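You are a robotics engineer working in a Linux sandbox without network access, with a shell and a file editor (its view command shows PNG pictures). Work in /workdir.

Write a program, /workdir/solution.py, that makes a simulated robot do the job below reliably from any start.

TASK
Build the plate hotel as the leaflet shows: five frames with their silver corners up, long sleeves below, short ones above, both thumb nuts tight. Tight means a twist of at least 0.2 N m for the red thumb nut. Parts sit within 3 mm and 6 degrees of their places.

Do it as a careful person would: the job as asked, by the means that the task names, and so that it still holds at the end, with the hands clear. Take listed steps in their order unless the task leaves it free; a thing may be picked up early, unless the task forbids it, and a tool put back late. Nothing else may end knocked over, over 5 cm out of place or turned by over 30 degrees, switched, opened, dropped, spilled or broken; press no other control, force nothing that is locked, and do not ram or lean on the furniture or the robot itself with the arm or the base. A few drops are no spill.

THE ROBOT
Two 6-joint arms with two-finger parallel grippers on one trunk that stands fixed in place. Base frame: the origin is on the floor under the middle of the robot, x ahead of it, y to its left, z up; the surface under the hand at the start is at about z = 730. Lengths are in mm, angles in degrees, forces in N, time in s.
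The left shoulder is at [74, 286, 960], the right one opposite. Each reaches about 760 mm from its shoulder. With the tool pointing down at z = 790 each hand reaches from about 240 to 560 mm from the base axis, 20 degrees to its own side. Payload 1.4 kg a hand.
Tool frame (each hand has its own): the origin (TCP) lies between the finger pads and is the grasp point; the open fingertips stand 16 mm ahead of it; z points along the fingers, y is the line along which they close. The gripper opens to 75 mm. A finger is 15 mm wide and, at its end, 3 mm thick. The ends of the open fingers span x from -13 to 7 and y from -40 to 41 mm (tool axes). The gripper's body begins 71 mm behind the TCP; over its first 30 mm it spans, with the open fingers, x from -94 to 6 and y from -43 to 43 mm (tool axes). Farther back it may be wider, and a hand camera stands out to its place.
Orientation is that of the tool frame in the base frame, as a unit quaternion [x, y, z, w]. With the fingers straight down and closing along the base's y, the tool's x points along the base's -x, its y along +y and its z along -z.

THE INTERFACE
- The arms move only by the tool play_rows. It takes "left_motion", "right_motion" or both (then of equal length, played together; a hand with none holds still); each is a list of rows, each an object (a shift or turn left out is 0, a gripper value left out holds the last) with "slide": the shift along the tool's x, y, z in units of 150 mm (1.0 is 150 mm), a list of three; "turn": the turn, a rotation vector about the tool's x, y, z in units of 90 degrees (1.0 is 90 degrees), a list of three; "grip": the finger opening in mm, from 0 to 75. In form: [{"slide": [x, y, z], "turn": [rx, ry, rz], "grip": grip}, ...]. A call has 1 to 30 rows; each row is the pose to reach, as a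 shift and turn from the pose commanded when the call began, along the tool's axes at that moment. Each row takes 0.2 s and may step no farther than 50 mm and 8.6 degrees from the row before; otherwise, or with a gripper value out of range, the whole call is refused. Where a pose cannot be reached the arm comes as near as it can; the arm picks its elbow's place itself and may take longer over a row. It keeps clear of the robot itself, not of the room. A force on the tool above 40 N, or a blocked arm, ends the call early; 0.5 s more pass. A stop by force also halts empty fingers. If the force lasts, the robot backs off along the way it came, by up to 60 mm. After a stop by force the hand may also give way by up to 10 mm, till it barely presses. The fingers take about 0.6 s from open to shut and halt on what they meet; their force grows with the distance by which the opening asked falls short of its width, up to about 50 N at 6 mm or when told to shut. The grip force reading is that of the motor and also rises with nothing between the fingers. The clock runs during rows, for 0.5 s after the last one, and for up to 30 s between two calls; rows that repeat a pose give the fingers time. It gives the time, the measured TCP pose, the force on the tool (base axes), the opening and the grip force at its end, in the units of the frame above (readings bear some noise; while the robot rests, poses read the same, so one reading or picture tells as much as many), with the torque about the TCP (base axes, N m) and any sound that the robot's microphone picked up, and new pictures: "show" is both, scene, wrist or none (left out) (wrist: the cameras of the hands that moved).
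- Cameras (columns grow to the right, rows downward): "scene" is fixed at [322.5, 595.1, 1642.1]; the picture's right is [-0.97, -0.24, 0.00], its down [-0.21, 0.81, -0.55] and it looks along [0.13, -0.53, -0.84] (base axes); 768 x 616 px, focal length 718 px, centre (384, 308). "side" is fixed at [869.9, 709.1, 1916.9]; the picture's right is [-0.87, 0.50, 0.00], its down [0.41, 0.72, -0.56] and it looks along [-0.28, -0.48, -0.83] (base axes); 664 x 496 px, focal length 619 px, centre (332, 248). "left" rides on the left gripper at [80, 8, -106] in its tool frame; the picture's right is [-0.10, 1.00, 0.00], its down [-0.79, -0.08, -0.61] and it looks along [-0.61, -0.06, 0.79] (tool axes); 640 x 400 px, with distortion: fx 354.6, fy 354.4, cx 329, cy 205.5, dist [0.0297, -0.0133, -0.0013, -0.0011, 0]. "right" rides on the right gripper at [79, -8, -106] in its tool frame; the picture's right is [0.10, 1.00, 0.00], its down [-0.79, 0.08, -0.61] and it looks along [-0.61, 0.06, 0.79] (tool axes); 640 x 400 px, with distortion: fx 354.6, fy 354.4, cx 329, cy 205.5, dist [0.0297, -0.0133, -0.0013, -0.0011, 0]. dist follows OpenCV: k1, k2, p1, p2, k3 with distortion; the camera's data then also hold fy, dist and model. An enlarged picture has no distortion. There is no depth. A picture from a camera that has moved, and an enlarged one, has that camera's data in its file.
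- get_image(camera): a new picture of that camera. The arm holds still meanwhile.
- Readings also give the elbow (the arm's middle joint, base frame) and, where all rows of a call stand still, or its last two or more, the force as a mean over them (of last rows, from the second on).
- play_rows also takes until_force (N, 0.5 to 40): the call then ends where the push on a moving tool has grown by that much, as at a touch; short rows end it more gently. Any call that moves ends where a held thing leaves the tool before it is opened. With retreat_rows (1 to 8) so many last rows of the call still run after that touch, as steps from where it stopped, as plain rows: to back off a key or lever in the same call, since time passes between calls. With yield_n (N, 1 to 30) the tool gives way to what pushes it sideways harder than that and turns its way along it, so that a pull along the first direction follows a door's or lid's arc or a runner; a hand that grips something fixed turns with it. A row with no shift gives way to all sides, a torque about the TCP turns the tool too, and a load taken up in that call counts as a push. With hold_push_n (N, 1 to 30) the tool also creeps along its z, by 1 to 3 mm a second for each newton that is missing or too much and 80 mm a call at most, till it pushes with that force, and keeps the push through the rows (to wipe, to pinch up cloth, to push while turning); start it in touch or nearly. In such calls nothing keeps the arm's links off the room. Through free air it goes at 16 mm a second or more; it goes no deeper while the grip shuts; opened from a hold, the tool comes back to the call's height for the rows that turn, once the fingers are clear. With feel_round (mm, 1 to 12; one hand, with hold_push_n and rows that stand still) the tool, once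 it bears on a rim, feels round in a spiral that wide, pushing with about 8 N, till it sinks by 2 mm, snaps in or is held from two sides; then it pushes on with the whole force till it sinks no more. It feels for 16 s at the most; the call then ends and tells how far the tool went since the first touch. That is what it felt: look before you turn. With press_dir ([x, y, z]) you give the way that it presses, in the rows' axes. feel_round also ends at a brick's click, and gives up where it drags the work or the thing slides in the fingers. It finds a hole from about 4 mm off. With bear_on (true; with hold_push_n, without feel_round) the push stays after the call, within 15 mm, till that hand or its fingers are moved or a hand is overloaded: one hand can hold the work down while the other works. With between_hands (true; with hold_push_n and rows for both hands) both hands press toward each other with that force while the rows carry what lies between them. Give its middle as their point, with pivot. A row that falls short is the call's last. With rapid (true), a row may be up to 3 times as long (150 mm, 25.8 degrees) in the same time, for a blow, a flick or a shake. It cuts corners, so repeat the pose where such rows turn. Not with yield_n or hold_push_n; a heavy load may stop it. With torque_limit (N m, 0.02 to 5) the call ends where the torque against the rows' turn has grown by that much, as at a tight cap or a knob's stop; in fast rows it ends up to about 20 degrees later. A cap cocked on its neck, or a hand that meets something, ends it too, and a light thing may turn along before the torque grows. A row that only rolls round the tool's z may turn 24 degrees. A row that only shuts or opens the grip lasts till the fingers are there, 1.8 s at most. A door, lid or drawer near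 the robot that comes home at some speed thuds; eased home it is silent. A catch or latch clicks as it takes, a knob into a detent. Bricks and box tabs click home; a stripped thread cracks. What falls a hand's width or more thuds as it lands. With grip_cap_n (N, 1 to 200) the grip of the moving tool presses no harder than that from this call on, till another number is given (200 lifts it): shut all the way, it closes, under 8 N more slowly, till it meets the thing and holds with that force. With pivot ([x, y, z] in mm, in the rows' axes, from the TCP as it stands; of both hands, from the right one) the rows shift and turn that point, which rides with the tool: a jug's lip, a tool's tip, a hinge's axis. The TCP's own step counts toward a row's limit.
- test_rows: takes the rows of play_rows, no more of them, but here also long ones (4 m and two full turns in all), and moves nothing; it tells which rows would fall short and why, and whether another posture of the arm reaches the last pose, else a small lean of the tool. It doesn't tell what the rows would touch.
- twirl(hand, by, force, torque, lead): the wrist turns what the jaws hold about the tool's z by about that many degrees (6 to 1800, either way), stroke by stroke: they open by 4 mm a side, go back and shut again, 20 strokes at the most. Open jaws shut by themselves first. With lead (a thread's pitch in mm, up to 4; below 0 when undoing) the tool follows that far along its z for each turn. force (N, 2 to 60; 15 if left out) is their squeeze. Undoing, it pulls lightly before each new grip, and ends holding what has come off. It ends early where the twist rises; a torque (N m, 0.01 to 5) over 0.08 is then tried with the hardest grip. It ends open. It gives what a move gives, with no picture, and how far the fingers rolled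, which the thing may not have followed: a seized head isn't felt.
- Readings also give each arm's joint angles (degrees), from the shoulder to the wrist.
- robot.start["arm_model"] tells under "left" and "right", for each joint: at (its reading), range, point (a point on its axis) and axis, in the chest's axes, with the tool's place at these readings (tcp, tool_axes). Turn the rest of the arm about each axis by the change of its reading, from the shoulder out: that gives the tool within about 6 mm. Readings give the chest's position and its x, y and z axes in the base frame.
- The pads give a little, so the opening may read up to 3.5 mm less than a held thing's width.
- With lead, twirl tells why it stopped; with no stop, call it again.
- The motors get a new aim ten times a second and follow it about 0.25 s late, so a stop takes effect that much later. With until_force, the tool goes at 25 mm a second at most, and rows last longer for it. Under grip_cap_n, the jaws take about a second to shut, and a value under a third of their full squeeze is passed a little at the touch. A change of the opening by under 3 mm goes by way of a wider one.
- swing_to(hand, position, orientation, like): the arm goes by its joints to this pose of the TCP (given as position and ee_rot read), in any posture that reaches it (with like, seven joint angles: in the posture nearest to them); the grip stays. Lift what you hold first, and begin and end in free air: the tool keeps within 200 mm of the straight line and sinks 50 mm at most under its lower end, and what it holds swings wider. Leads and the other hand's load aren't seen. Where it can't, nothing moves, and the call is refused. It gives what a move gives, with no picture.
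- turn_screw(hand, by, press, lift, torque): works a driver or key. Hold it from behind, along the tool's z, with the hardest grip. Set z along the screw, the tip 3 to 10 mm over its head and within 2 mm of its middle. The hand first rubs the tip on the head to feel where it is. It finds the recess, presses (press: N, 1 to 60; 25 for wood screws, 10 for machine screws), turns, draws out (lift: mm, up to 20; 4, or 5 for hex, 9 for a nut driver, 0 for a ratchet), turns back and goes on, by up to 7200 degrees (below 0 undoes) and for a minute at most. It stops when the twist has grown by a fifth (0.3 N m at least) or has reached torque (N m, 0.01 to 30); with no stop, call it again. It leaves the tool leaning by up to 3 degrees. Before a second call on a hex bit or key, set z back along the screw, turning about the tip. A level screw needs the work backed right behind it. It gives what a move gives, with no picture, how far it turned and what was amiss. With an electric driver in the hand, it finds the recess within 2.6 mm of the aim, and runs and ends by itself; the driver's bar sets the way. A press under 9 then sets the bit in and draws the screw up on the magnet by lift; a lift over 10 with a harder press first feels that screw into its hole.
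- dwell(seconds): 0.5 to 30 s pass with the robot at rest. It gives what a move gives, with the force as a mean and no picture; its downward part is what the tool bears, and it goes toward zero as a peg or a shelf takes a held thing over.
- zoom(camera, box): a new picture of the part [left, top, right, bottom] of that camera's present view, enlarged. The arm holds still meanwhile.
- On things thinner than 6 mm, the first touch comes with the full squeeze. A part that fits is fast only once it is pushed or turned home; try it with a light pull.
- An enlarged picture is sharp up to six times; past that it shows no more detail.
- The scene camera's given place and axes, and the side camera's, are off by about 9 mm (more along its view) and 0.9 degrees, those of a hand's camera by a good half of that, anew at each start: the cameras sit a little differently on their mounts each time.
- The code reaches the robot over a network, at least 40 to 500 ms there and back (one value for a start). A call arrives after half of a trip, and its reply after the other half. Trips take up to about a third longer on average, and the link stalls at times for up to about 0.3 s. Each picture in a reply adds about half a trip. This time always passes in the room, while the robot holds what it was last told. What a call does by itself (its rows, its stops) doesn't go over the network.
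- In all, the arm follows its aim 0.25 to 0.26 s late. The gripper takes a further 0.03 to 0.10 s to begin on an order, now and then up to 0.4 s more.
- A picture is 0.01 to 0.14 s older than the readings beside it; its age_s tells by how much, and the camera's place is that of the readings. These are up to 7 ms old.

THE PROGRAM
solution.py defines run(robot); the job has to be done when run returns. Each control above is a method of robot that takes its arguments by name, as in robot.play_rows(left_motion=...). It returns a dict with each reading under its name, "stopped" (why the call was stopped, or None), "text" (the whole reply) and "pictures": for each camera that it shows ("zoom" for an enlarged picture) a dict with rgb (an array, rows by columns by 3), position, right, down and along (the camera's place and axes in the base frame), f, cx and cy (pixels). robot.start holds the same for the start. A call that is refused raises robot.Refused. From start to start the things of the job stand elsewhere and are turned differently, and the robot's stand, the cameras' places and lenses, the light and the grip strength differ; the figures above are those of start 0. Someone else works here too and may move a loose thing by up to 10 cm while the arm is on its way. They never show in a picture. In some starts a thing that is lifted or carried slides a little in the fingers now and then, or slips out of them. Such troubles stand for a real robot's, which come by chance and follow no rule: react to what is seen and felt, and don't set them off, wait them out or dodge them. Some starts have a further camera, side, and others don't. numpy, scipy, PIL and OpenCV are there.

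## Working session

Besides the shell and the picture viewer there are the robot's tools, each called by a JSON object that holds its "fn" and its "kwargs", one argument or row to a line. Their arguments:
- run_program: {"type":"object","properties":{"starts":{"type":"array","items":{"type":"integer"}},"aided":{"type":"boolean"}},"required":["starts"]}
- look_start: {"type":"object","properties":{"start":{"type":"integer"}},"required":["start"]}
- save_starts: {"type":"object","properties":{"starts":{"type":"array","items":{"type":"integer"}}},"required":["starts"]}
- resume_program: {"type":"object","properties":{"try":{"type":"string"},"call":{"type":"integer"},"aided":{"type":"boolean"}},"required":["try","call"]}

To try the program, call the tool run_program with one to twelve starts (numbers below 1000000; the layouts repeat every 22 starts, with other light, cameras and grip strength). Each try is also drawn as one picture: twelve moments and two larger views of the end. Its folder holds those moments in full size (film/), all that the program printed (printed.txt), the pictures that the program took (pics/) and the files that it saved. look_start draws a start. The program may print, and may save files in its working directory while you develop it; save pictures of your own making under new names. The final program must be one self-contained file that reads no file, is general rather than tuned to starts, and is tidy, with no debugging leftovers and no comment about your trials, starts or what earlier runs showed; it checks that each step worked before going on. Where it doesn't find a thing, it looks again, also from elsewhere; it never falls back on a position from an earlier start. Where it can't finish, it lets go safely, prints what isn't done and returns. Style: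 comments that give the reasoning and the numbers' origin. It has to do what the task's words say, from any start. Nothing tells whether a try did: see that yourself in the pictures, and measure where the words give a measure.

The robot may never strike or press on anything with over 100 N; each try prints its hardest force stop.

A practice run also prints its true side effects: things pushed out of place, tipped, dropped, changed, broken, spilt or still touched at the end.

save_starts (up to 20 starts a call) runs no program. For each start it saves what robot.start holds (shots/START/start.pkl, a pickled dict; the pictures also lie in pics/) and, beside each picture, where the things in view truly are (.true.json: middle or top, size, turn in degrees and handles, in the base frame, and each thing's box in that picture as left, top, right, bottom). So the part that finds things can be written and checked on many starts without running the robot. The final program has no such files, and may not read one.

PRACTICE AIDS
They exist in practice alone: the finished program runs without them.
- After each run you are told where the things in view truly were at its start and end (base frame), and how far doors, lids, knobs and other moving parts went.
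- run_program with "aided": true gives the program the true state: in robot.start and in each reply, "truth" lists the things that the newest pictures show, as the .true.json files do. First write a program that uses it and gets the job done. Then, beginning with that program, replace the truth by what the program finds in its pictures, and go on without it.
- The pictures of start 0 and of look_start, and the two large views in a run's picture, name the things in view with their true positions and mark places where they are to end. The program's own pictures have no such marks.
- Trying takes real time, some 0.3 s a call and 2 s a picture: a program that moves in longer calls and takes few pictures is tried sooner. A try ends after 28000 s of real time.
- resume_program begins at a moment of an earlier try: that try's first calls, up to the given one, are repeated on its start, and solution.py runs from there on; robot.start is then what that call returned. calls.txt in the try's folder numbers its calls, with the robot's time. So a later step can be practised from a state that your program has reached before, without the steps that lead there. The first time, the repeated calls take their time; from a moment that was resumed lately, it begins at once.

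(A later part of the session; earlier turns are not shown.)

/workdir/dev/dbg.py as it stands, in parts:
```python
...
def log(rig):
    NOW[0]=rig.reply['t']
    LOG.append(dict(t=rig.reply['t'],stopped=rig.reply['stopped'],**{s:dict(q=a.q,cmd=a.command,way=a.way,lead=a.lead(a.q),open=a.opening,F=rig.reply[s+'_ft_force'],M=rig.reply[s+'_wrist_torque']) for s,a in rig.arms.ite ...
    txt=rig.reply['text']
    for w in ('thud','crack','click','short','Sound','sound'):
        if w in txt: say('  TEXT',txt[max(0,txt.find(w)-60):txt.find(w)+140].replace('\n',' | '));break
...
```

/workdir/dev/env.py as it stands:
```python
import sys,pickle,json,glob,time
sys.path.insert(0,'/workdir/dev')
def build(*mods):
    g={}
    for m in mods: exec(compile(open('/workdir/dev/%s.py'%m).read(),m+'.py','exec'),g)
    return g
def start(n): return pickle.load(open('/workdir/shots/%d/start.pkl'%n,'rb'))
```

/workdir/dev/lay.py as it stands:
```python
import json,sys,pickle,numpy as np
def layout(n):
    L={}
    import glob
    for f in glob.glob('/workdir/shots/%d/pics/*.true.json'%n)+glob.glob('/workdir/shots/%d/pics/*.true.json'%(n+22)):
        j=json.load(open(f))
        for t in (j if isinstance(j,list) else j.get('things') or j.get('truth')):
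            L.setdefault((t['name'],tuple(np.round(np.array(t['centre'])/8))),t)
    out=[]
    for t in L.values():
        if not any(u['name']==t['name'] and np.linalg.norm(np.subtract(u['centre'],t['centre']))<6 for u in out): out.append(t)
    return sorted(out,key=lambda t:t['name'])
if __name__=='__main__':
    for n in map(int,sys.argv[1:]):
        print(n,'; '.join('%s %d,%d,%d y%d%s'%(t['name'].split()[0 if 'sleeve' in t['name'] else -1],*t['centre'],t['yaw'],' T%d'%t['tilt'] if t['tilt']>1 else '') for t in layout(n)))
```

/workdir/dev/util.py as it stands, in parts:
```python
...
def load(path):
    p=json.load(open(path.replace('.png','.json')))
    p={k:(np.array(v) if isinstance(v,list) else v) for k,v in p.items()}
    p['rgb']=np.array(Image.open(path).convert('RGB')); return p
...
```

```bash
cd /workdir; python3 dev/lay.py 2 0; for s in 19; do grep -v "trim" runs/018_start$s/say.txt | cut -c1-260 | sed -n '12,200p'; done
```

```text
2 base 523,40,837 y-87; long 416,-181,750 y7; long 388,-136,750 y177; long 677,-5,750 y51; long 370,-182,750 y132; frame 661,323,739 y-94; frame 605,-234,739 y82; frame 533,345,739 y89; frame 427,-317,739 y48; frame 385,305,739 y-115; nut 437,-130,738 y146; nut 301,-4,738 y-161; short 434,-29,748 y52; short 413,51,748 y-85; short 623,124,742 y51; short 678,59,742 y77
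0 base 638,54,837 y76; long 474,42,739 y89 T90; long 417,16,756 y-110; long 387,-194,750 y87; long 534,-347,750 y-47; frame 684,301,739 y-90; frame 721,-195,739 y27; frame 526,324,739 y-70; frame 490,-168,739 y85; frame 383,280,739 y-90; nut 440,-314,738 y-56; nut 381,-139,738 y159; short 297,244,742 y-33; short 350,-211,742 y166; short 325,42,742 y-148; short 327,-4,742 y162
  43.7     pic 12 right  fi0.95/1.00 |base [0.47 0.24 0.06 0.48]
  47.9     pic 13 scene  
  47.9     pic 14 right  fi0.97/1.00 |base [0.47 0.8  0.08 0.5 ]
  47.9     pic 15 left  fi0.97/1.00 |base [0.66 0.18 0.08 0.47]
  47.9     pic 16 side  
  47.9     pic 17 scene  
  47.9 station 76 [554.59 -30.  ] -90.0 164.54 best 164.54 stay 639.26 []
  47.9 drag [590.5 -36.8 730.1] -3.53 [554.59 -30.   730.  ] -90.0 [(array([-84.,   0.,  90.,   1.]), 58, 0), (array([84.,  0., 90.,  1.]), 64, 0)]
  58.9     pic 18 left  fi1.00/1.00 nu!0.53/0.63 |base [-1.03 -0.45  0.09  0.68]
  63.8     pic 19 right  fi1.00/1.00 |base [-1.1  -0.43  0.09  0.67]
  69.3   shut [7.7, 7.8]
  72.3 MISHAP a move was stopped: stopped in row 11 (right hand): the held thing left the tool; the commanded pose is now the measured one
  84.7     pic 20 scene  ba!0.00/1.00
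  84.7 station 23 [524.5   0. ] 90.0 126.75 best 126.75 stay 560.03 []
  84.7 drag [567.69 -46.36 730.  ] 157.24 [524.5   0.  730. ] 90.0 [(array([84.,  0., 90.,  1.]), 58, 0), (array([-84.,   0.,  90.,   1.]), 58, 0)]
  91.5     pic 21 left  fi1.00/1.00 nu!0.60/0.78 |base [ 0.18 -0.73 -0.    0.37]
  96.1     pic 22 right  fi0.98/1.00 |base [-0.9   0.15  0.    0.18]
 102.0   shut [7.7, 7.8]
 104.7 MISHAP a move was stopped: stopped in row 10 (left hand): the held thing left the tool; the commanded pose is now the measured one
 117.1     pic 23 scene  ba!0.13/1.00 lo!0.00/1.00
 117.1 station 14 [524.51   0.  ] 90.0 127.49 best 127.49 stay 493.62 []
 117.1 drag [558.85 -70.04 730.  ] 129.73 [524.51   0.   730.  ] 90.0 [(array([84.,  0., 90.,  1.]), 58, 0), (array([-84.,   0.,  90.,   1.]), 58, 0)]
 123.4     pic 24 left  fi1.00/1.00 nu!0.00/0.30 lo!0.36/0.61 |base [-0.28  0.31 -0.01  0.82]
 127.6     pic 25 right  fi1.00/1.00 |base [-0.42  1.52 -0.    0.44]
 133.5   shut [7.8, 7.7]
 136.9   dragged [ 1.89 35.34  0.  ] -11.32 [ 539.29 -118.63  818.35] [505.94  47.95 815.92] [array([ 2.68, -1.99,  0.76, -0.88, -4.73, -0.69]), array([ 2.66, -1.57,  0.81, -1.4 , -4.86, -0.4 ])]
 142.0     pic 26 left  fi1.00/1.00 lo!0.00/0.46 |base [-0.88  0.06  0.    0.35]
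 142.0     pic 27 right  fi0.97/1.00 lo!0.00/0.36 |base [-0.76  0.56  0.01  0.39]
 142.0     pic 28 scene  lo!0.00/0.69
 142.0 station 0 [526.25 -39.26] 102.36 41.53 best 41.53 stay 41.53 []
 142.0 take frame right [ 567.86 -331.08  730.1 ] cost 6.96 tilt 40.0 width 47
 153.4     pic 29 right  fi0.99/1.00 |base [-0.88  0.72  0.    0.34]
 161.4   shut 46.1 60.2
 164.8     pic 30 right  fr0.82/0.62 |base [-0.88  0.72  0.    0.34] |frame [0.87 0.61 0.72 0.32]
 175.3     pic 31 right  fr0.83/0.63 |base [-0.88  0.72  0.    0.34] |frame [ 1.31 -0.46  2.68 -0.03]
 175.3     pic 32 right rod rod0.86/0.86 |base [-0.63  0.31 -0.    0.37] |frame [1.39 0.77 3.42 0.08]
 175.3     pic 33 left obs ba1.00/0.17 fr0.91/0.90 |base [-0.5   0.26  0.    0.41] |frame [-0.48  0.73 -0.03  0.46]
 175.3     pic 34 left zoom fr0.97/0.92 rod1.00/0.55 rod1.00/0.47 |base [-0.31  0.1   0.    0.32] |frame [-0.56  0.48 -0.    0.52]
 181.4   sure True left 6.49 moved 8.97
 181.4     pic 35 right  fr0.89/0.63 |base [-0.32  0.11  0.    0.32] |frame [-0.08  0.61 -0.22  0.12]
 181.4     pic 36 right rod rod1.00/0.95 |base [-0.37  0.34  0.    0.32] |frame [-0.07  0.53 -0.26  0.11]
 181.4     pic 37 left obs ba1.00/0.19 fr0.88/0.89 |base [-0.37  0.43  0.    0.34] |frame [0.   0.74 0.14 0.29]
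 181.4     pic 38 left zoom fr0.96/0.91 rod1.00/0.61 rod1.00/0.42 |base [-0.36  0.26 -0.    0.42] |frame [0.06 0.54 0.22 0.32]
 187.4   sure True left 1.63 moved 6.79
 187.4     pic 39 right  fr0.81/0.63 |base [-0.35  0.27 -0.    0.42] |frame [-0.44  1.33  0.48  0.74]
 187.4     pic 40 right rod rod1.00/0.92 |base [-0.52  1.05 -0.    0.43] |frame [-0.42  1.22  0.42  0.73]
 187.4     pic 41 left obs ba0.96/0.17 fr0.92/0.90 |base [-0.42  0.99 -0.    0.47] |frame [-0.04  1.19  0.76  0.67]
 187.4     pic 42 left zoom fr0.98/0.91 rod1.00/0.67 rod1.00/0.33 |base [-0.33  0.72 -0.    0.39] |frame [0.08 0.83 0.79 0.66]
 193.4   sure True left 0.84 moved 2.65
 195.5    sink short 0.88 [ 0.01  1.58 -0.1  -0.06 -0.2  -0.37]
 195.5    sink short 0.88 [ 0.01  1.58 -0.1  -0.06 -0.2  -0.37]
 195.5   sunk 10.09 [ 0.01  1.58 -0.1  -0.06 -0.2  -0.37]
 198.5   down to 105.98 seat 14 106.64 [-0.09  0.03  0.17 -0.26 -0.16 -0.08]
 199.7   TEXT  [[1.0, 0.0, 0.0], [0.0, 1.0, 0.0], [0.0, 0.0, 1.0]] | heard: thud
 204.7     pic 43 left confirm ba0.93/0.54 fr0.85/0.88 |base [-1.2  -1.92  0.    0.36]
 204.7     pic 44 scene  lo!0.00/0.69
 204.7 station 0 [525.88 -40.12] 102.38 41.66 best 41.66 stay 41.66 []
 204.7 take long right [ 571.31 -191.85  729.87] cost 1.5 tilt 38.0 width 18.0
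 215.1     pic 45 right  fi0.93/1.00 |base [-1.01  0.07  0.01  0.39]
 222.4   shut 16.9 59.7
 226.0     pic 46 right  lo1.00/0.57 |base [-1.01  0.07  0.01  0.39] |long [ 1.82  0.94 -0.48  0.94]
 234.8     pic 47 right  lo1.00/0.54 |base [-1.01  0.07  0.01  0.39] |long [ 2.22 -0.13  1.1  -0.3 ]
 234.8     pic 48 right rod rod0.83/0.72 |base [-0.79 -0.27  0.01  0.42] |long [ 2.03  0.51  1.07 -0.28]
 234.8     pic 49 left obs lo1.00/0.62 |base [-0.77 -0.33  0.01  0.43] |long [ 2.07  0.45  1.22 -0.19]
 234.8     pic 50 left zoom lo1.00/0.65 rod0.83/0.67 |base [ 0.11 -0.16  0.01  0.68] |long [ 1.14 -0.19  0.76 -0.34]
 238.7   sure True left 0.63 moved 4.74
 240.7    sink short 2.44 [ 0.03  1.62  0.03 -0.01  0.24  0.07]
 240.7    sink short 2.44 [ 0.03  1.62  0.03 -0.01  0.24  0.07]
 240.7   sunk 8.66 [ 0.03  1.62  0.03 -0.01  0.24  0.07]
 244.0   down to 87.71 seat 26 90.38 [-0.14  0.39 -0.18  0.22  0.1  -0.07]
 247.8 END cpu 31.61
```

View /workdir/runs/018_start19/film.png

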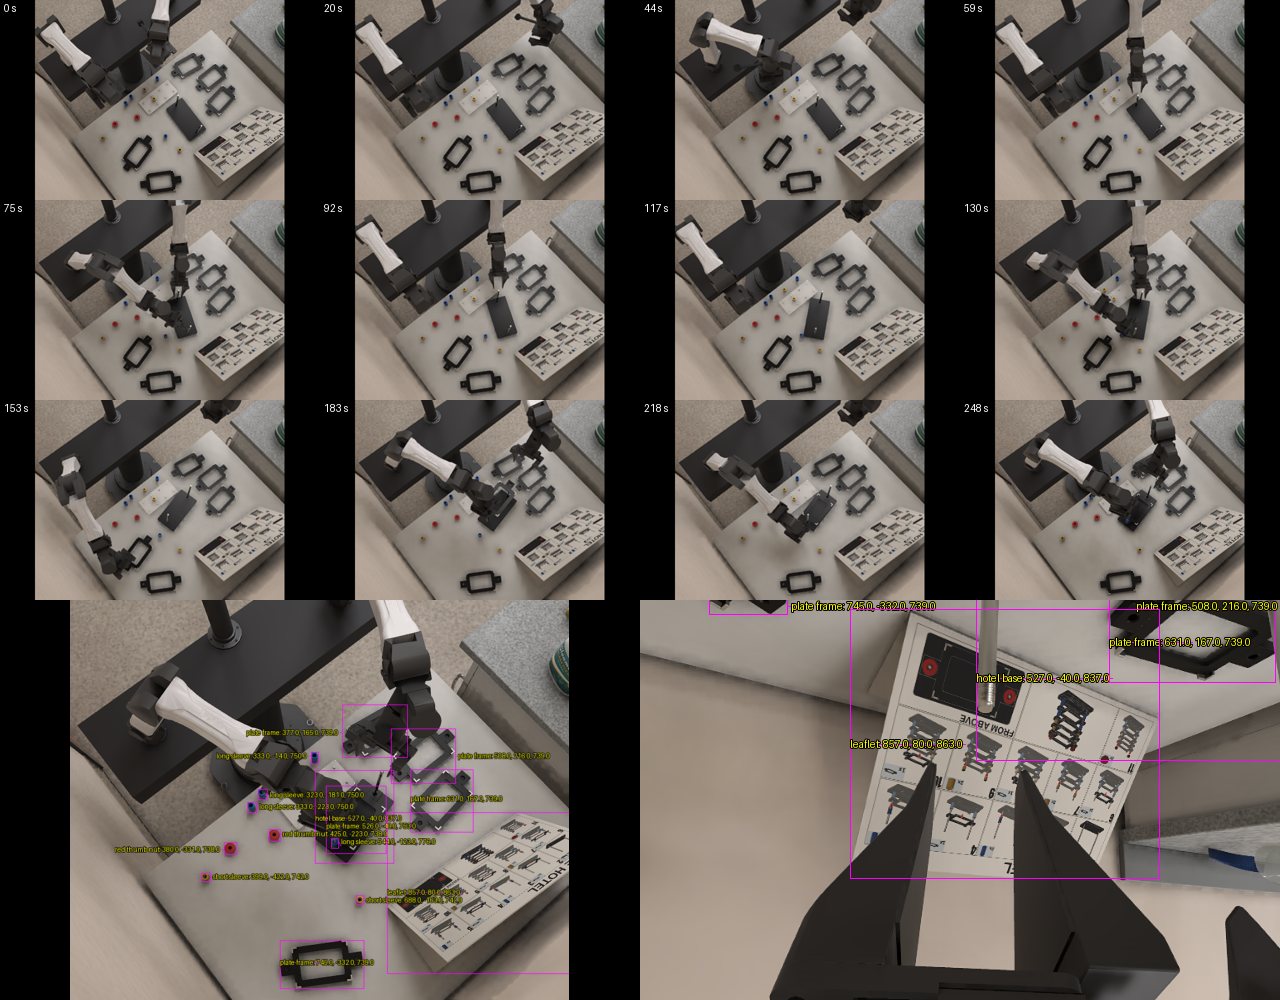

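```bash
cd /workdir/dev; cat b5.py; python3 - <<'EOF'
import pickle,numpy as np
np.set_printoptions(precision=1,suppress=True,linewidth=200)
for r,a,b in (('018_start19',68,76),('018_start19',101,108),('018_start9',90,108)):
    for e in pickle.load(open('/workdir/runs/%s/log.pkl'%r,'rb')):
        if a<e['t']<b: print(e['t'],[(e[s]['open'],e[s]['F']) for s in ('left','right')],(e['stopped'] or '')[:40])
EOF
grep -v "trim" ../runs/018_start9/say.txt | cut -c1-220 | sed -n '18,60p'
```

```text
from env import *
globals().update(build('m1','m2','m3','m4','m5a','dbg'))
L=pickle.load(open(sys.argv[1]+'/log.pkl','rb'));s=sys.argv[2]
for e in L:
    if float(sys.argv[3])<e['t']<float(sys.argv[4]):
        r=e[s];print('%.1f %2.0f'%(e['t'],r['open']),'q',r['q']/DEG,'cmd-q',(r['cmd']-r['q'])/DEG,'lead',r['lead']/DEG,r['way'].astype(int),r['F'],e['stopped'] or '')
69.3 [(7.7, [-3.8, 2.4, 0.7]), (7.8, [-4.4, -2.0, 1.9])] 
72.3 [(7.8, [-1.9, 1.6, 0.9]), (0.0, [-2.5, -1.3, 2.1])] stopped in row 11 (right hand): the held
73.5 [(32.7, [-0.5, 0.1, 0.3]), (0.0, [-3.3, -2.0, 0.8])] 
75.8 [(32.7, [-0.3, -0.5, 0.1]), (25.0, [-2.4, -0.7, 1.2])] 
102.0 [(7.7, [-2.4, 3.0, 1.4]), (7.8, [-3.4, -2.3, 1.5])] 
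104.7 [(0.0, [0.1, 0.5, -0.5]), (8.0, [2.9, -2.1, -5.4])] stopped in row 10 (left hand): the held 
106.3 [(25.0, [-1.0, 1.0, 0.6]), (7.8, [-1.2, -3.3, -1.8])] 
91.5 [(65.0, [0.4, -0.3, 2.0]), (35.6, [1.3, 0.3, 1.1])] 
93.2 [(65.0, [-0.1, 0.1, 1.2]), (35.6, [1.4, 0.2, 0.5])] 
94.3 [(65.0, [0.8, -0.6, -0.1]), (35.6, [3.4, 0.7, 1.0])] 
95.2 [(65.0, [1.0, -0.2, 0.1]), (35.6, [2.8, 0.9, 1.0])] 
96.8 [(46.2, [-0.7, 0.5, -0.9]), (35.6, [2.2, 0.5, 0.9])] 
98.4 [(46.1, [0.4, -0.2, -3.2]), (35.6, [1.4, 0.7, 1.4])] 
100.8 [(0.0, [0.1, 0.4, -0.8]), (35.6, [-0.3, 0.3, -0.4])] stopped in row 5 (left hand): the held t
101.9 [(25.1, [-0.3, -0.1, 0.4]), (35.6, [-0.2, 1.0, -0.5])] 
104.0 [(25.1, [0.1, -0.1, 0.5]), (60.6, [0.5, 0.5, -0.1])] 
106.6 [(25.1, [-1.1, 0.7, -1.4]), (60.6, [0.0, 0.2, 0.1])] 
  44.1 station 0 [461.97  -2.15] 88.75 23.9 best 23.9 stay 23.9 [('long', array([559., -71.]), 3.0)]
  44.1 fetch to [460. 160. 730.] 39.64
  44.1 take long right [558.7  -71.3  729.53] cost 2.81 tilt 38.0 width 18.0
  54.7     pic 18 right  fi0.98/1.00 |base [ 7.88 -8.56  0.09 -1.27]
  62.1   shut 16.7 57.3
  65.2     pic 19 right  lo0.86/0.62 |base [ 7.89 -8.54  0.09 -1.27] |long [  6.9  -10.05   0.1    0.26]
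  78.2     pic 20 right  fi0.95/1.00 |base [ 7.88 -8.31  0.07 -1.26]
  78.2     pic 21 scene  
  78.2 station 0 [461.84  -2.29] 88.74 2.52 best 2.52 stay 2.52 []
  78.2 take frame left [419.51 297.19 730.06] cost 6.52 tilt 34.0 width 47
  89.1     pic 22 left  fi0.92/1.00 |base [ 7.82 -8.32  0.08 -1.24]
  96.8   shut 46.2 56.6
 100.8 MISHAP a move was stopped: stopped in row 5 (left hand): the held thing left the tool; the commanded pose is now the measured one
 106.6     pic 23 scene  
 106.6 station 0 [461.78  -2.19] 88.75 2.49 best 2.49 stay 2.49 []
 106.6 take frame left [420.22 301.65 730.  ] cost 6.61 tilt 34.0 width 47
 112.2     pic 24 left  fi0.93/1.00 |base [ 7.88 -8.3   0.08 -1.25]
 117.9   shut 46.1 57.2
 121.3     pic 25 left  fr0.80/0.72 |base [ 7.88 -8.29  0.08 -1.25]
 131.5     pic 26 left  fr0.95/0.72 |base [ 7.88 -8.29  0.08 -1.25] |frame [ 9.11 -6.06  1.24 -1.74]
 131.5     pic 27 left rod rod1.00/1.00 |base [ 8.   -7.73  0.08 -1.28] |frame [ 9.78 -7.97  2.78 -1.87]
 131.5     pic 28 right obs ba1.00/0.17 fr0.95/0.89 |base [ 8.37 -7.92  0.08 -1.28] |frame [ 7.96 -8.4   1.52 -2.07]
 131.5     pic 29 right zoom fr0.93/0.90 rod1.00/0.64 rod1.00/0.68 |base [ 8.71 -8.06  0.08 -1.32] |frame [ 7.83 -8.55  1.48 -2.01]
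 136.6   sure True left 0.88 moved 4.98
 138.6    sink short 1.49 [-0.01  1.46  0.22 -0.38  0.03 -0.01]
 138.6    sink short 1.49 [-0.01  1.46  0.22 -0.38  0.03 -0.01]
 138.6   sunk 9.3 [-0.01  1.46  0.22 -0.38  0.03 -0.01]
 141.3   down to 119.05 seat 14 120.03 [-0.04 -0.09  0.29 -0.17 -0.06  0.19]
 142.4   TEXT  [[1.0, 0.0, 0.0], [0.0, 1.0, 0.0], [0.0, 0.0, 1.0]] | heard: thud
 147.4     pic 30 right confirm ba1.00/0.35 fr0.91/0.90 |base [ 8.45 -7.72  0.08 -1.42]
 147.4     pic 31 scene  
 147.4 station 0 [462.58  -2.75] 88.59 2.83 best 2.83 stay 2.83 []
 147.4 take long left [324.86  75.38 736.  ] cost 2.1 tilt 38.0 width 18.0
 157.7     pic 32 left  fi0.95/1.00 |base [ 8.47 -8.3   0.1  -1.34]
 163.1   shut 16.8 57.5
 166.4     pic 33 left  lo0.93/0.59 |base [ 8.47 -8.3   0.1  -1.34] |long [ 9.65 -5.82 -0.57 -0.6 ]
 175.0     pic 34 left  lo1.00/0.59 |base [ 8.47 -8.3   0.1  -1.34] |long [10.64 -8.63  0.84  0.87]
 175.0     pic 35 left rod rod1.00/0.74 |base [ 8.58 -8.19  0.1  -1.37] |long [10.57 -8.81  0.84  0.87]
 175.0     pic 36 right obs lo1.00/0.53 |base [ 8.59 -8.28  0.1  -1.37] |long [10.03 -8.55  1.09  0.27]
 175.0     pic 37 right zoom lo1.00/0.64 rod1.00/0.66 |base [ 8.44 -8.13  0.1  -1.33] |long [10.2  -8.66  1.11  0.34]
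 180.1   sure True left 2.17 moved 3.36
 180.1     pic 38 left  lo1.00/0.59 |base [ 8.45 -8.14  0.1  -1.33] |long [ 9.98 -8.92  0.69  0.17]
 180.1     pic 39 left rod rod1.00/0.77 |base [ 8.33 -8.34  0.1  -1.3 ] |long [10.02 -8.85  0.69  0.18]
```

```bash
cd /workdir; grep -A8 "pic 34 \|pic 38 \|pic 42 " runs/018_start19/say.txt | grep "trim\|sure" | cut -c1-200; cd dev; sed -i "s/build('m1','m2','m3','m4','m5a','dbg')/build('m1','m2')/" b5.py; sed -i "2a np.set_printoptions(precision=2,suppress=True,linewidth=220)" b5.py; python3 b5.py ../runs/018_start19 right 164 194;  grep -h "trim\|sure" ../runs/018_start9/say.txt ../runs/018_start2/say.txt | cut -c1-120
```

```text
 175.3    trim [ 0.44 -5.62  2.19  3.85 -4.8   5.82] [ 1.09  0.78 -1.2 ]
 178.2    trim [ 1.98 -1.34 -0.43  2.02 -1.32  0.95] [ 0.35  0.6  -0.02]
 179.2    trim [ 1.28 -0.42  0.38  0.4  -0.6   1.46] [0.23 0.68 0.31]
 180.3    trim [-1.1  -1.24 -1.11 -0.63 -1.13  0.63] [ 0.31  1.36 -0.17]
 181.4    trim [5.16 1.97 3.01 5.63 2.1  6.09] [ 1.16 -0.37 -0.16]
 181.4   sure True left 6.49 moved 8.97
 181.4    trim [5.81 2.93 2.07 5.49 2.89 5.49] [ 1.24 -0.21  0.11]
 184.2    trim [ 1.32 -0.43 -0.42  1.65 -0.34  2.03] [ 0.67  0.85 -0.12]
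 185.2    trim [-0.5  -0.38 -1.15 -0.6  -0.38  1.64] [0.71 1.21 0.03]
 186.4    trim [ 0.66  0.49 -0.55  1.17  0.63  2.36] [ 0.8   0.98 -0.19]
 187.4    trim [ 1.63  0.08 -0.07  0.59 -0.13  1.89] [0.54 0.68 0.36]
 187.4   sure True left 1.63 moved 6.79
 187.4    trim [ 1.57  1.17 -0.62 -0.53  0.73  1.04] [0.43 0.71 0.73]
 190.2    trim [ 0.78 -0.23 -0.94  0.29 -0.31  1.69] [0.7  1.01 0.16]
 191.2    trim [ 1.   -0.71 -0.91  0.02 -0.92  0.93] [0.43 0.98 0.34]
 192.4    trim [ 0.18 -0.16 -1.28  0.62 -0.04  1.75] [ 0.8   1.17 -0.16]
 193.4    trim [-0.28 -0.44 -1.63 -0.64 -0.5   0.49] [0.49 1.14 0.12]
 193.4   sure True left 0.84 moved 2.65
164.8 46 q [-14.84  43.75   0.55   8.61 -17.47 -22.4 ] cmd-q [ 0.31 -2.3  -0.94 -0.16 -1.75  1.22] lead [ 0.1  -0.94 -0.67 -1.49 -1.25  0.69] [ 1 -1 -1  1 -1  1] [0.3, -0.5, -3.7] 
169.4 46 q [ 23.91  26.11 -12.57  34.87   8.1    9.63] cmd-q [ 0.03 -2.63  1.47 -3.31  0.22  1.18] lead [ 0.08 -0.93 -0.4  -2.53 -0.53  0.67] [ 1 -1  1 -1  1  1] [4.4, 2.2, -0.8] 
173.2 46 q [ 23.94  26.03 -12.54  34.74   8.31   9.68] cmd-q [ 0.   -2.56  1.44 -3.18 -0.    1.12] lead [-0.03 -1.02  0.19 -1.87 -0.48  0.61] [ 1 -1  1 -1  1  1] [4.3, 2.5, -0.7] 
175.3 46 q [23.7  25.62 -7.23 30.15  8.41  9.45] cmd-q [-0.39 -2.11  0.46 -1.75  0.16 -0.08] lead [-0.03 -1.01  0.19 -1.85 -0.47  0.6 ] [-1 -1  1 -1  1 -1] [3.8, 2.3, 0.7] 
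178.2 46 q [23.16 24.71 -6.6  30.4   8.37 10.52] cmd-q [-0.48 -2.29  0.66 -0.82 -0.32  1.11] lead [-0.06 -0.88 -0.34 -0.58 -0.48  0.61] [-1 -1  1 -1  1  1] [4.6, 1.9, -1.2] 
179.2 46 q [23.04 24.71 -6.36 30.05  8.45 10.73] cmd-q [ 0.06 -0.88 -0.59 -2.22  0.59  0.4 ] lead [-0.06 -0.88 -0.35 -0.59 -0.48  0.62] [-1 -1  1 -1  1  1] [1.7, 1.0, -0.4] 
180.3 46 q [23.06 24.69 -6.32 29.37  8.4  10.07] cmd-q [-0.08 -0.87 -0.39 -1.95 -0.43  0.03] lead [-0.06 -0.89 -0.35 -0.62 -0.47  0.62] [-1 -1  1 -1  1 -1] [2.8, -0.4, -0.1] 
181.4 46 q [23.04 24.85 -6.6  31.46  8.49 10.  ] cmd-q [-0.04 -1.05 -0.07 -0.55  0.25  0.69] lead [-0.06 -0.88 -0.33 -0.51 -0.48  0.59] [-1 -1  1  1  1 -1] [-1.0, -0.2, -1.5] 
184.2 46 q [23.16 24.7  -6.42 30.13  8.49 10.09] cmd-q [-0.15 -0.99 -0.21 -2.56 -0.28  0.64] lead [-0.06 -0.88 -0.34 -0.58 -0.47  0.61] [-1 -1  1 -1  1 -1] [1.2, -0.2, 0.0] 
185.2 46 q [23.16 24.8  -6.55 29.83  8.72 10.09] cmd-q [-0.06 -0.99 -0.21 -2.3   0.15  0.62] lead [-0.06 -0.89 -0.35 -0.6  -0.46  0.62] [-1 -1  1 -1  1 -1] [0.0, 0.6, -2.3] 
186.4 46 q [23.07 24.69 -6.38 30.01  8.52  9.86] cmd-q [ 0.03 -0.77 -0.52 -0.78 -0.26 -0.01] lead [-0.06 -0.88 -0.34 -0.58 -0.47  0.61] [-1 -1  1 -1  1 -1] [-1.5, -0.4, -2.6] 
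187.4 46 q [23.14 24.74 -6.48 30.31  8.65 10.64] cmd-q [-0.12 -0.94 -0.24 -0.88 -0.59  1.2 ] lead [-0.06 -0.88 -0.34 -0.58 -0.47  0.61] [-1 -1  1 -1  1  1] [2.7, 1.1, -1.1] 
190.2 46 q [23.31 24.7  -6.4  29.99  8.51 10.22] cmd-q [-0.23 -0.96 -0.29 -2.49 -1.3  -0.08] lead [-0.06 -0.88 -0.35 -0.59 -0.47  0.61] [-1 -1  1 -1 -1 -1] [1.0, 0.4, -1.4] 
191.2 46 q [23.31 24.64 -6.3  29.9   8.43 10.61] cmd-q [-0.06 -0.83 -0.44 -0.5  -0.39  1.04] lead [-0.06 -0.89 -0.35 -0.6  -0.47  0.62] [-1 -1  1 -1 -1  1] [0.2, 0.5, -1.7] 
192.4 46 q [23.27 24.67 -6.36 29.82  8.39  9.83] cmd-q [-0.02 -0.92 -0.29 -2.45 -0.44  0.1 ] lead [-0.06 -0.88 -0.35 -0.59 -0.47  0.61] [-1 -1  1 -1 -1 -1] [1.3, 0.6, -1.4] 
193.4 46 q [23.22 24.74 -6.53 29.87  8.32 10.29] cmd-q [-0.01 -0.95 -0.18 -0.64 -0.39  1.16] lead [-0.06 -0.89 -0.35 -0.6  -0.48  0.62] [-1 -1  1 -1 -1  1] [0.3, 0.7, -1.5] 
  58.8    trim [-1.47 -0.4  -1.27] [-0.09  0.39  0.17]
  60.0    trim [2.16 2.17 0.23] [ 0.17 -0.48  0.26]
  60.9    trim [-0.13  1.22 -0.96] [ 0.07 -0.1   0.25]
  93.2    trim [-1.56 -1.51 -0.81] [-0.32  0.65 -0.06]
  94.3    trim [2.39 0.76 1.32] [ 0.19 -0.38  0.07]
  95.2    trim [0.68 1.12 0.58] [0.28 0.02 0.22]
 100.8 MISHAP a move was stopped: stopped in row 5 (left hand): the held thing left the tool; the commanded pose is now 
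 116.2    trim [-0.46 -0.89  0.24] [-0.07  0.1   0.07]
 131.5    trim [ 0.26  3.48 -3.32 -0.64  3.5  -3.49] [ 0.07  0.88 -0.31]
 133.8    trim [ 0.36 -0.03 -2.03 -0.56 -0.02 -0.36] [-0.55  1.   -0.31]
 134.8    trim [ 0.27 -0.26 -2.1  -0.44 -0.26  0.  ] [-0.7   0.89 -0.24]
 135.7    trim [ 0.27 -0.26 -2.2  -0.44 -0.26 -0.1 ] [-0.7   0.89 -0.24]
 136.6    trim [ 0.38  0.05 -1.99 -0.33  0.05  0.1 ] [-0.7   0.89 -0.24]
 136.6   sure True left 0.88 moved 4.98
 161.9    trim [-0.32 -0.06 -0.02] [0.07 0.11 0.34]
 175.0    trim [-3.85  2.48 -3.03] [-0.13  0.31 -0.03]
 177.2    trim [ 0.85 -0.07  1.01] [-0.37 -0.18  0.03]
 178.2    trim [-2.21  2.24 -0.93] [-0.08  0.48  0.06]
 179.1    trim [ 0.62 -0.3   0.87] [-0.42  0.51  0.33]
 180.1    trim [-1.68  1.34 -0.74] [-0.06  1.    0.38]
 180.1   sure True left 2.17 moved 3.36
 180.1    trim [-3.01  1.42 -1.6 ] [-0.15  1.22  0.29]
 182.3    trim [0.72 0.29 0.68] [-0.23  0.36 -0.01]
 183.3    trim [ 1.22 -0.57  0.97] [-0.43  0.18  0.12]
 184.2    trim [ 0.05 -0.05  0.4 ] [-0.37  0.46  0.12]
 184.2   sure True left 0.18 moved 3.94
 192.2    trim [-0.93  2.6  -2.35] [0.3  0.37 0.07]
 194.4    trim [ 4.15 -0.32  5.36] [-0.33 -0.64  0.18]
 195.3    trim [ 0.72  0.49 -0.57] [ 0.11  0.7  -0.07]
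 196.2    trim [ 0.47  0.85 -1.3 ] [ 0.04  0.83 -0.12]
 197.2    trim [ 0.57  0.94 -1.29] [ 0.01  0.84 -0.02]
 197.2   sure True left 1.21 moved 2.47
  57.3    trim [-0.71  0.42 -2.11] [ 0.13  0.29 -0.04]
  58.1    trim [ 0.42 -0.06 -1.02] [ 0.1   0.19 -0.03]
  88.7    trim [0.21 0.4  1.15] [-0.06 -0.24  0.03]
 118.1    trim [ 6.22 -1.17 10.91] [-0.22 -1.39  0.02]
 119.0    trim [ -7.17  -0.11 -19.68] [ 0.45  1.41 -0.03]
 119.8    trim [-1.96 -1.24 -0.34] [ 0.45 -0.3   0.1 ]
 146.0    trim [-1.09 -1.09 -0.36] [-0.01  0.59  0.02]
 146.9    trim [2.8  1.46 0.62] [ 0.41 -0.39  0.09]
 147.7    trim [0.61 1.04 0.07] [0.17 0.07 0.23]
 161.9    trim [6.55 1.95 2.19 5.16 1.81 4.83] [-0.82 -1.04 -0.48]
 163.8    trim [ 1.04  0.36 -2.09  0.93  0.3   1.89] [-1.39  0.38 -0.04]
 164.7    trim [-0.4   0.4  -2.64 -0.41  0.36  0.98] [-1.29  0.74  0.  ]
 165.5    trim [-0.4  -0.04 -2.56 -0.18 -0.07  1.46] [-1.43  0.74  0.08]
 166.4    trim [ 0.14  0.34 -2.55  0.31  0.31  1.2 ] [-1.33  0.63  0.06]
 166.4   sure True left 1.08 moved 8.13
 166.4    trim [ 1.19  1.41 -3.28  0.75  1.33  0.6 ] [-1.38  0.76 -0.14]
 168.2    trim [ 3.97 -0.5  -2.    3.39 -0.64  3.45] [-1.87  0.13 -0.2 ]
 169.1    trim [ 2.4  -0.53 -2.77  1.51 -0.68  2.54] [-1.86  0.59 -0.29]
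 169.9    trim [ 2.38  0.02 -2.95  1.9  -0.1   2.14] [-1.78  0.59 -0.15]
 170.8    trim [ 2.18 -0.08 -3.04  1.71 -0.2   2.03] [-1.78  0.59 -0.15]
 170.8   sure True left 2.5 moved 2.3
 170.8    trim [ 2.55  0.26 -3.02  2.    0.14  2.05] [-1.78  0.59 -0.18]
 172.6    trim [ 2.16 -0.06 -3.03  1.69 -0.17  1.91] [-1.74  0.61 -0.15]
 173.5    trim [ 2.25  0.23 -3.13  1.78  0.12  1.82] [-1.74  0.62 -0.15]
 174.3    trim [ 2.15  0.23 -3.23  1.68  0.12  1.72] [-1.74  0.62 -0.15]
 175.2    trim [ 2.05  0.23 -3.33  1.58  0.12  1.62] [-1.74  0.61 -0.15]
 175.2   sure True left 2.46 moved 0.61
 199.3    trim [0.77 0.9  0.07] [ 0.03 -0.1   0.17]
 211.7    trim [ 0.14 -3.9  -0.54] [-0.23  0.78 -0.16]
 213.3    trim [-0.53 -0.67 -0.1 ] [0.27 0.84 0.41]
 214.2    trim [0.93 1.36 3.35] [0.64 0.57 0.27]
 215.0    trim [-1.82 -0.   -0.88] [-0.02  1.23  0.73]
 215.9    trim [0.92 0.78 0.38] [-0.04  0.52  1.28]
 215.9   sure True left 1.21 moved 4.83
```

```bash
cd /workdir/dev; cat fr.py; python3 b5.py ../runs/018_start2 left 110 122 | cut -c1-200;  python3 b5.py ../runs/018_start2 left 155 176 | cut -c1-200
```

```text
from env import *
globals().update(build('m1','m2'))
np.set_printoptions(precision=2,suppress=True,linewidth=220)
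s0=start(0)
for f in sorted(glob.glob('/workdir/runs/%s/log.pkl'%(sys.argv[1] if sys.argv[1:] else '*'))):
    L=pickle.load(open(f,'rb'))
    if not L or not isinstance(L[0],dict) or 'left' not in L[0] or 'way' not in L[0]['left']: continue
    for s in SIGN:
        a=Arm(s,s0);D=[]
        for p,e in zip(L,L[1:]):
            r=e[s]
            if r['open']<30 or 44<r['open']<49: continue
            D.append(np.c_[r['q']-p[s]['q'],r['cmd']-r['q'],r['way'],a.torques(r['q'])*DEG])
        if len(D)<8: continue
        D=np.array(D)/DEG;out=''
        for j in range(6):
            d=D[:,j];d=d[(abs(d[:,0])>1)&(np.sign(d[:,0])*d[:,2]>0)]
            if len(d)<6: continue
            w=np.sign(d[:,2]);t=d[:,3];A=np.c_[w,np.ones(len(w))]
            if j in(1,2,3): A=np.c_[A,w*abs(t),t]
            k=np.ones(len(w))
            for _ in range(8): x=np.linalg.lstsq(A*k[:,None],d[:,1]*k,rcond=None)[0];r_=d[:,1]-A@x;k=1/np.sqrt(1+(r_/.2)**2)
            out+=' | j%d n%d %s %.2f'%(j,len(d),x,np.median(abs(r_))*1.48)+(' t%.1f..%.1f'%(t.min(),t.max()) if j in(1,2,3) else '')
        print(f.split('/')[3],s[0],out)
110.3 36 q [ 1.21 -2.36  8.44 72.8   0.6   3.8 ] cmd-q [ 0.19 -0.66 -0.7   0.57 -0.58 -0.5 ] lead [ 0.16 -0.15 -0.17 -0.14 -0.02 -0.09] [ 1 -1 -1  1 -1 -1] [0.0, 0.8, -0.9] 
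114.2 36 q [-13.25  76.62 -58.26  28.91  40.17  40.01] cmd-q [ 0.02  1.41 -1.31 -0.66  1.23  0.81] lead [ 0.16 -0.15 -0.17 -0.14 -0.02 -0.09] [-1  1 -1 -1  1  1] [-5.9, 1.5, 2.0] 
116.4 36 q [-13.3   81.41 -58.24  23.77  40.67  40.29] cmd-q [-0.1   1.13 -0.01 -1.24  0.89  0.81] lead [ 0.21 -0.23 -0.25  0.45  0.14  0.02] [-1  1 -1 -1  1  1] [-6.5, 1.6, 2.5] 
118.1 36 q [-13.35  82.31 -55.75  22.22  40.7   40.45] cmd-q [-0.08  1.21 -0.13 -0.69  0.86  0.7 ] lead [ 0.19 -0.38  0.55  0.34  0.13  0.09] [-1  1  1 -1  1  1] [-4.5, 1.1, 2.3] 
119.0 36 q [-13.16  81.48 -59.83  24.3   40.83  40.53] cmd-q [ 0.01  0.38  0.64  0.41 -0.01  0.02] lead [ 0.19 -0.45 -0.55  0.45  0.13  0.1 ] [-1  1 -1  1  1  1] [-2.2, 1.5, 1.5] 
119.8 36 q [-13.05  83.88 -60.97  24.67  41.26  40.48] cmd-q [0.09 0.79 0.58 0.08 1.14 0.16] lead [ 0.19 -0.45 -0.55  0.45  0.13  0.1 ] [-1  1 -1  1  1  1] [0.8, -0.1, 0.5] 
120.8 17 q [-13.05  83.85 -60.75  24.57  41.44  40.34] cmd-q [0.09 0.82 0.36 0.18 0.96 0.3 ] lead [ 0.19 -0.45 -0.55  0.45  0.13  0.1 ] [-1  1 -1  1  1  1] [-1.4, 0.5, 0.4] 
156.7 46 q [-26.79  26.54 -18.25  46.05 -16.77 -24.52] cmd-q [-0.32  0.38 -1.15 -1.31 -0.74 -1.16] lead [-0.09 -0.95 -0.85 -2.07  0.36 -0.64] [-1  1 -1 -1 -1 -1] [-2.9, 2.9, -2.0] 
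160.1 46 q [-26.88  26.58 -18.31  46.05 -17.   -24.66] cmd-q [-0.23  0.35 -1.09 -1.31 -0.51 -1.03] lead [-0.07 -0.99 -0.35 -0.4   0.19 -0.58] [-1  1 -1 -1 -1 -1] [-2.5, 1.8, -2.8] 
161.9 46 q [-27.24  26.63 -12.71  43.89 -17.69 -24.63] cmd-q [-0.15  0.32 -0.02 -1.54 -0.19  0.34] lead [-0.07 -0.97 -0.33 -0.2   0.17 -0.52] [-1  1  1 -1 -1  1] [0.9, -0.3, -0.2] 
163.8 46 q [-27.11  26.25 -12.92  42.93 -18.27 -23.46] cmd-q [-0.09 -2.32 -0.74 -1.85 -0.67  0.23] lead [-0.01 -0.98 -0.83 -0.2   0.24 -0.47] [-1 -1  1 -1 -1  1] [2.5, -1.3, -1.8] 
164.7 46 q [-27.05  26.17 -12.77  42.45 -18.28 -23.33] cmd-q [-0.06 -0.9  -0.97 -1.47 -0.56 -0.6 ] lead [-0.01 -0.98 -0.83 -0.22  0.23 -0.48] [-1 -1  1 -1 -1  1] [-0.5, 1.0, -1.8] 
165.5 46 q [-27.04  26.17 -12.75  42.46 -18.34 -23.19] cmd-q [-0.02 -0.98 -0.85 -0.22  0.3   0.19] lead [-0.01 -0.98 -0.83 -0.22  0.23 -0.48] [-1 -1  1 -1 -1  1] [-0.8, 0.9, -2.9] 
166.4 46 q [-27.06  26.15 -12.77  42.58 -18.24 -23.38] cmd-q [ 0.02 -0.97 -0.8  -0.34  0.14 -1.12] lead [-0.01 -0.98 -0.83 -0.22  0.24 -0.48] [-1 -1  1 -1 -1 -1] [0.9, -0.8, -2.4] 
168.2 46 q [-27.05  26.24 -12.93  43.47 -18.5  -23.43] cmd-q [ 0.   -0.99 -0.84 -0.98 -0.62 -0.5 ] lead [-0.01 -0.97 -0.82 -0.17  0.23 -0.46] [-1 -1  1 -1 -1 -1] [-1.7, 1.3, -3.5] 
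169.1 46 q [-27.05  26.15 -12.78  42.97 -18.71 -23.4 ] cmd-q [-0.01 -0.88 -0.96 -2.03 -0.45 -0.48] lead [-0.01 -0.98 -0.83 -0.2   0.22 -0.47] [-1 -1  1 -1 -1 -1] [-0.3, 0.8, -1.9] 
169.9 46 q [-27.07  26.14 -12.82  42.95 -18.59 -23.33] cmd-q [ 0.01 -0.97 -0.79 -2.21  0.09 -0.55] lead [-0.01 -0.98 -0.83 -0.2   0.22 -0.47] [-1 -1  1 -1 -1 -1] [-0.8, 0.8, -3.5] 
170.8 46 q [-27.05  26.17 -12.88  42.98 -18.58 -23.31] cmd-q [-0.03 -1.01 -0.76 -2.23 -0.63 -0.49] lead [-0.01 -0.98 -0.83 -0.2   0.22 -0.47] [-1 -1  1 -1 -1 -1] [-0.5, 0.0, -2.5] 
172.6 46 q [-26.95  26.16 -12.89  42.96 -18.57 -23.33] cmd-q [-0.08 -0.97 -0.84 -2.12 -0.76 -0.55] lead [-0.01 -0.98 -0.83 -0.2   0.22 -0.47] [-1 -1  1 -1 -1 -1] [-1.7, 0.5, -2.0] 
173.5 46 q [-26.99  26.17 -12.93  43.   -18.6  -23.36] cmd-q [ 0.03 -0.99 -0.78 -2.21 -0.55 -0.43] lead [-0.01 -0.98 -0.83 -0.2   0.22 -0.47] [-1 -1  1 -1 -1 -1] [-1.0, 1.3, -2.4] 
174.3 46 q [-26.98  26.19 -12.98  43.03 -18.59 -23.36] cmd-q [-0.01 -1.   -0.77 -2.18 -0.66 -0.48] lead [-0.01 -0.98 -0.83 -0.2   0.22 -0.47] [-1 -1  1 -1 -1 -1] [-1.8, -0.3, -2.7] 
175.2 46 q [-26.98  26.21 -13.04  43.06 -18.59 -23.35] cmd-q [-0.01 -1.   -0.77 -2.16 -0.64 -0.48] lead [-0.01 -0.98 -0.83 -0.2   0.22 -0.47] [-1 -1  1 -1 -1 -1] [-0.8, 0.7, -2.5] 
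```

```bash
cd /workdir/dev; python3 fr.py '01[568]*' | cut -c1-330
```

```text
015_start2 l  | j0 n8 [0.22 0.04] 0.13 | j1 n13 [ 0.03  0.    0.15 -0.03] 0.11 t4.8..9.7 | j2 n10 [ 0.93 -0.85 -0.01  0.15] 0.12 t4.2..5.6 | j3 n13 [ 0.56 -0.02  0.12 -0.13] 0.25 t-0.1..1.2 | j4 n7 [0.68 0.01] 0.20 | j5 n8 [0.6  0.03] 0.25
015_start2 r  | j0 n9 [ 0.29 -0.03] 0.11 | j1 n13 [ 0.4   0.76  0.11 -0.11] 0.10 t4.8..13.4 | j2 n11 [-0.67  0.7   0.29 -0.2 ] 0.12 t4.7..5.9 | j3 n14 [ 0.57  0.13  0.75 -0.02] 0.14 t-0.2..1.2 | j4 n9 [0.53 0.02] 0.09 | j5 n9 [ 0.63 -0.07] 0.16
015_start9 l 
015_start9 r  | j0 n7 [ 0.27 -0.04] 0.10 | j1 n9 [-0.29  0.14  0.2  -0.07] 0.11 t4.7..11.4 | j2 n7 [ 3.11  0.11 -0.48 -0.05] 0.08 t4.7..5.1 | j3 n9 [ 0.64  0.05 -0.24 -0.27] 0.09 t-0.1..0.8 | j4 n7 [ 0.59 -0.03] 0.05 | j5 n7 [ 0.57 -0.01] 0.08
016_start0 l  | j0 n8 [0.33 0.01] 0.09 | j1 n13 [ 0.3   0.1   0.11 -0.04] 0.08 t4.5..12.1 | j2 n12 [-0.81  0.93  0.32 -0.17] 0.10 t4.7..6.2 | j3 n14 [ 0.41 -0.23  0.58  0.04] 0.16 t-0.2..1.4 | j4 n8 [0.58 0.02] 0.24 | j5 n8 [ 0.67 -0.1 ] 0.12
016_start0 r  | j0 n10 [ 0.33 -0.04] 0.04 | j1 n14 [-0.04  0.13  0.16 -0.04] 0.09 t4.5..11.1 | j2 n13 [-0.7   0.66  0.3  -0.18] 0.10 t3.8..5.8 | j3 n14 [0.6  0.11 0.35 0.02] 0.11 t-0.1..1.2 | j4 n9 [0.59 0.04] 0.20 | j5 n10 [ 0.77 -0.03] 0.09
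016_start9 l  | j0 n8 [0.31 0.05] 0.16 | j1 n13 [ 0.85  0.13  0.01 -0.02] 0.18 t4.8..8.5 | j2 n12 [-0.49  1.03  0.26 -0.25] 0.13 t3.2..5.7 | j3 n15 [ 0.6  -0.03  0.56  0.21] 0.13 t-0.2..0.8 | j4 n7 [0.59 0.1 ] 0.13 | j5 n8 [0.63 0.05] 0.09
016_start9 r  | j0 n12 [ 0.3  -0.05] 0.06 | j1 n15 [ 0.24 -0.11  0.11 -0.01] 0.11 t4.1..12.4 | j2 n14 [ 0.25 -0.19  0.1   0.  ] 0.12 t4.1..5.7 | j3 n67 [ 0.49  0.07  0.35 -0.13] 0.21 t-0.1..0.9 | j4 n12 [0.53 0.01] 0.07 | j5 n13 [ 0.63 -0.03] 0.10
018_start19 l  | j0 n14 [0.29 0.07] 0.11 | j1 n18 [-0.12 -0.01  0.17 -0.02] 0.14 t4.8..10.2 | j2 n18 [ 1.35  0.13 -0.12 -0.08] 0.14 t4.3..5.5 | j3 n18 [ 0.55  0.05  0.55 -0.22] 0.21 t-0.1..1.2 | j4 n11 [0.58 0.1 ] 0.15 | j5 n13 [ 0.7  -0.01] 0.11
018_start19 r  | j0 n11 [0.31 0.02] 0.15 | j1 n20 [ 0.12 -0.61  0.1   0.07] 0.25 t4.7..12.2 | j2 n20 [-0.89  0.1   0.36 -0.07] 0.18 t4.2..5.8 | j3 n24 [ 0.6  -0.13  0.45  0.14] 0.23 t-0.2..1.3 | j4 n10 [ 0.48 -0.01] 0.13 | j5 n12 [0.54 0.03] 0.11
018_start2 l  | j0 n11 [0.28 0.11] 0.11 | j1 n19 [ 0.51 -0.    0.08 -0.02] 0.14 t4.8..13.8 | j2 n17 [ 0.05  0.19  0.14 -0.06] 0.23 t3.4..5.8 | j3 n22 [ 0.54 -0.09  0.2   0.08] 0.18 t-0.1..1.2 | j4 n10 [0.67 0.09] 0.14 | j5 n10 [0.69 0.02] 0.14
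018_start2 r  | j0 n11 [ 0.34 -0.02] 0.08 | j1 n15 [ 0.74 -0.33  0.03  0.05] 0.10 t4.9..13.4 | j2 n14 [-0.04  0.11  0.13 -0.02] 0.15 t3.4..5.9 | j3 n17 [ 0.57 -0.03  0.22 -0.39] 0.13 t-0.2..1.2 | j4 n11 [ 0.55 -0.01] 0.20 | j5 n11 [ 0.64 -0.02] 0.13
018_start9 l  | j0 n8 [0.32 0.03] 0.10 | j1 n16 [ 0.55 -0.18  0.07  0.01] 0.07 t4.8..8.6 | j2 n13 [ 0.55 -0.08  0.02 -0.  ] 0.06 t3.2..5.7 | j3 n18 [ 0.39 -0.11  0.84  0.29] 0.12 t-0.3..0.8 | j4 n8 [ 0.62 -0.01] 0.10 | j5 n8 [0.65 0.01] 0.16
018_start9 r  | j0 n12 [ 0.33 -0.05] 0.10 | j1 n14 [ 0.19 -0.    0.12 -0.03] 0.16 t4.8..12.4 | j2 n13 [-1.74 -4.71  0.49  0.94] 0.19 t4.5..5.8 | j3 n15 [ 0.6   0.01 -0.05 -0.45] 0.18 t-0.1..0.9 | j4 n11 [ 0.52 -0.13] 0.25 | j5 n11 [ 0.52 -0.09] 0.11
```

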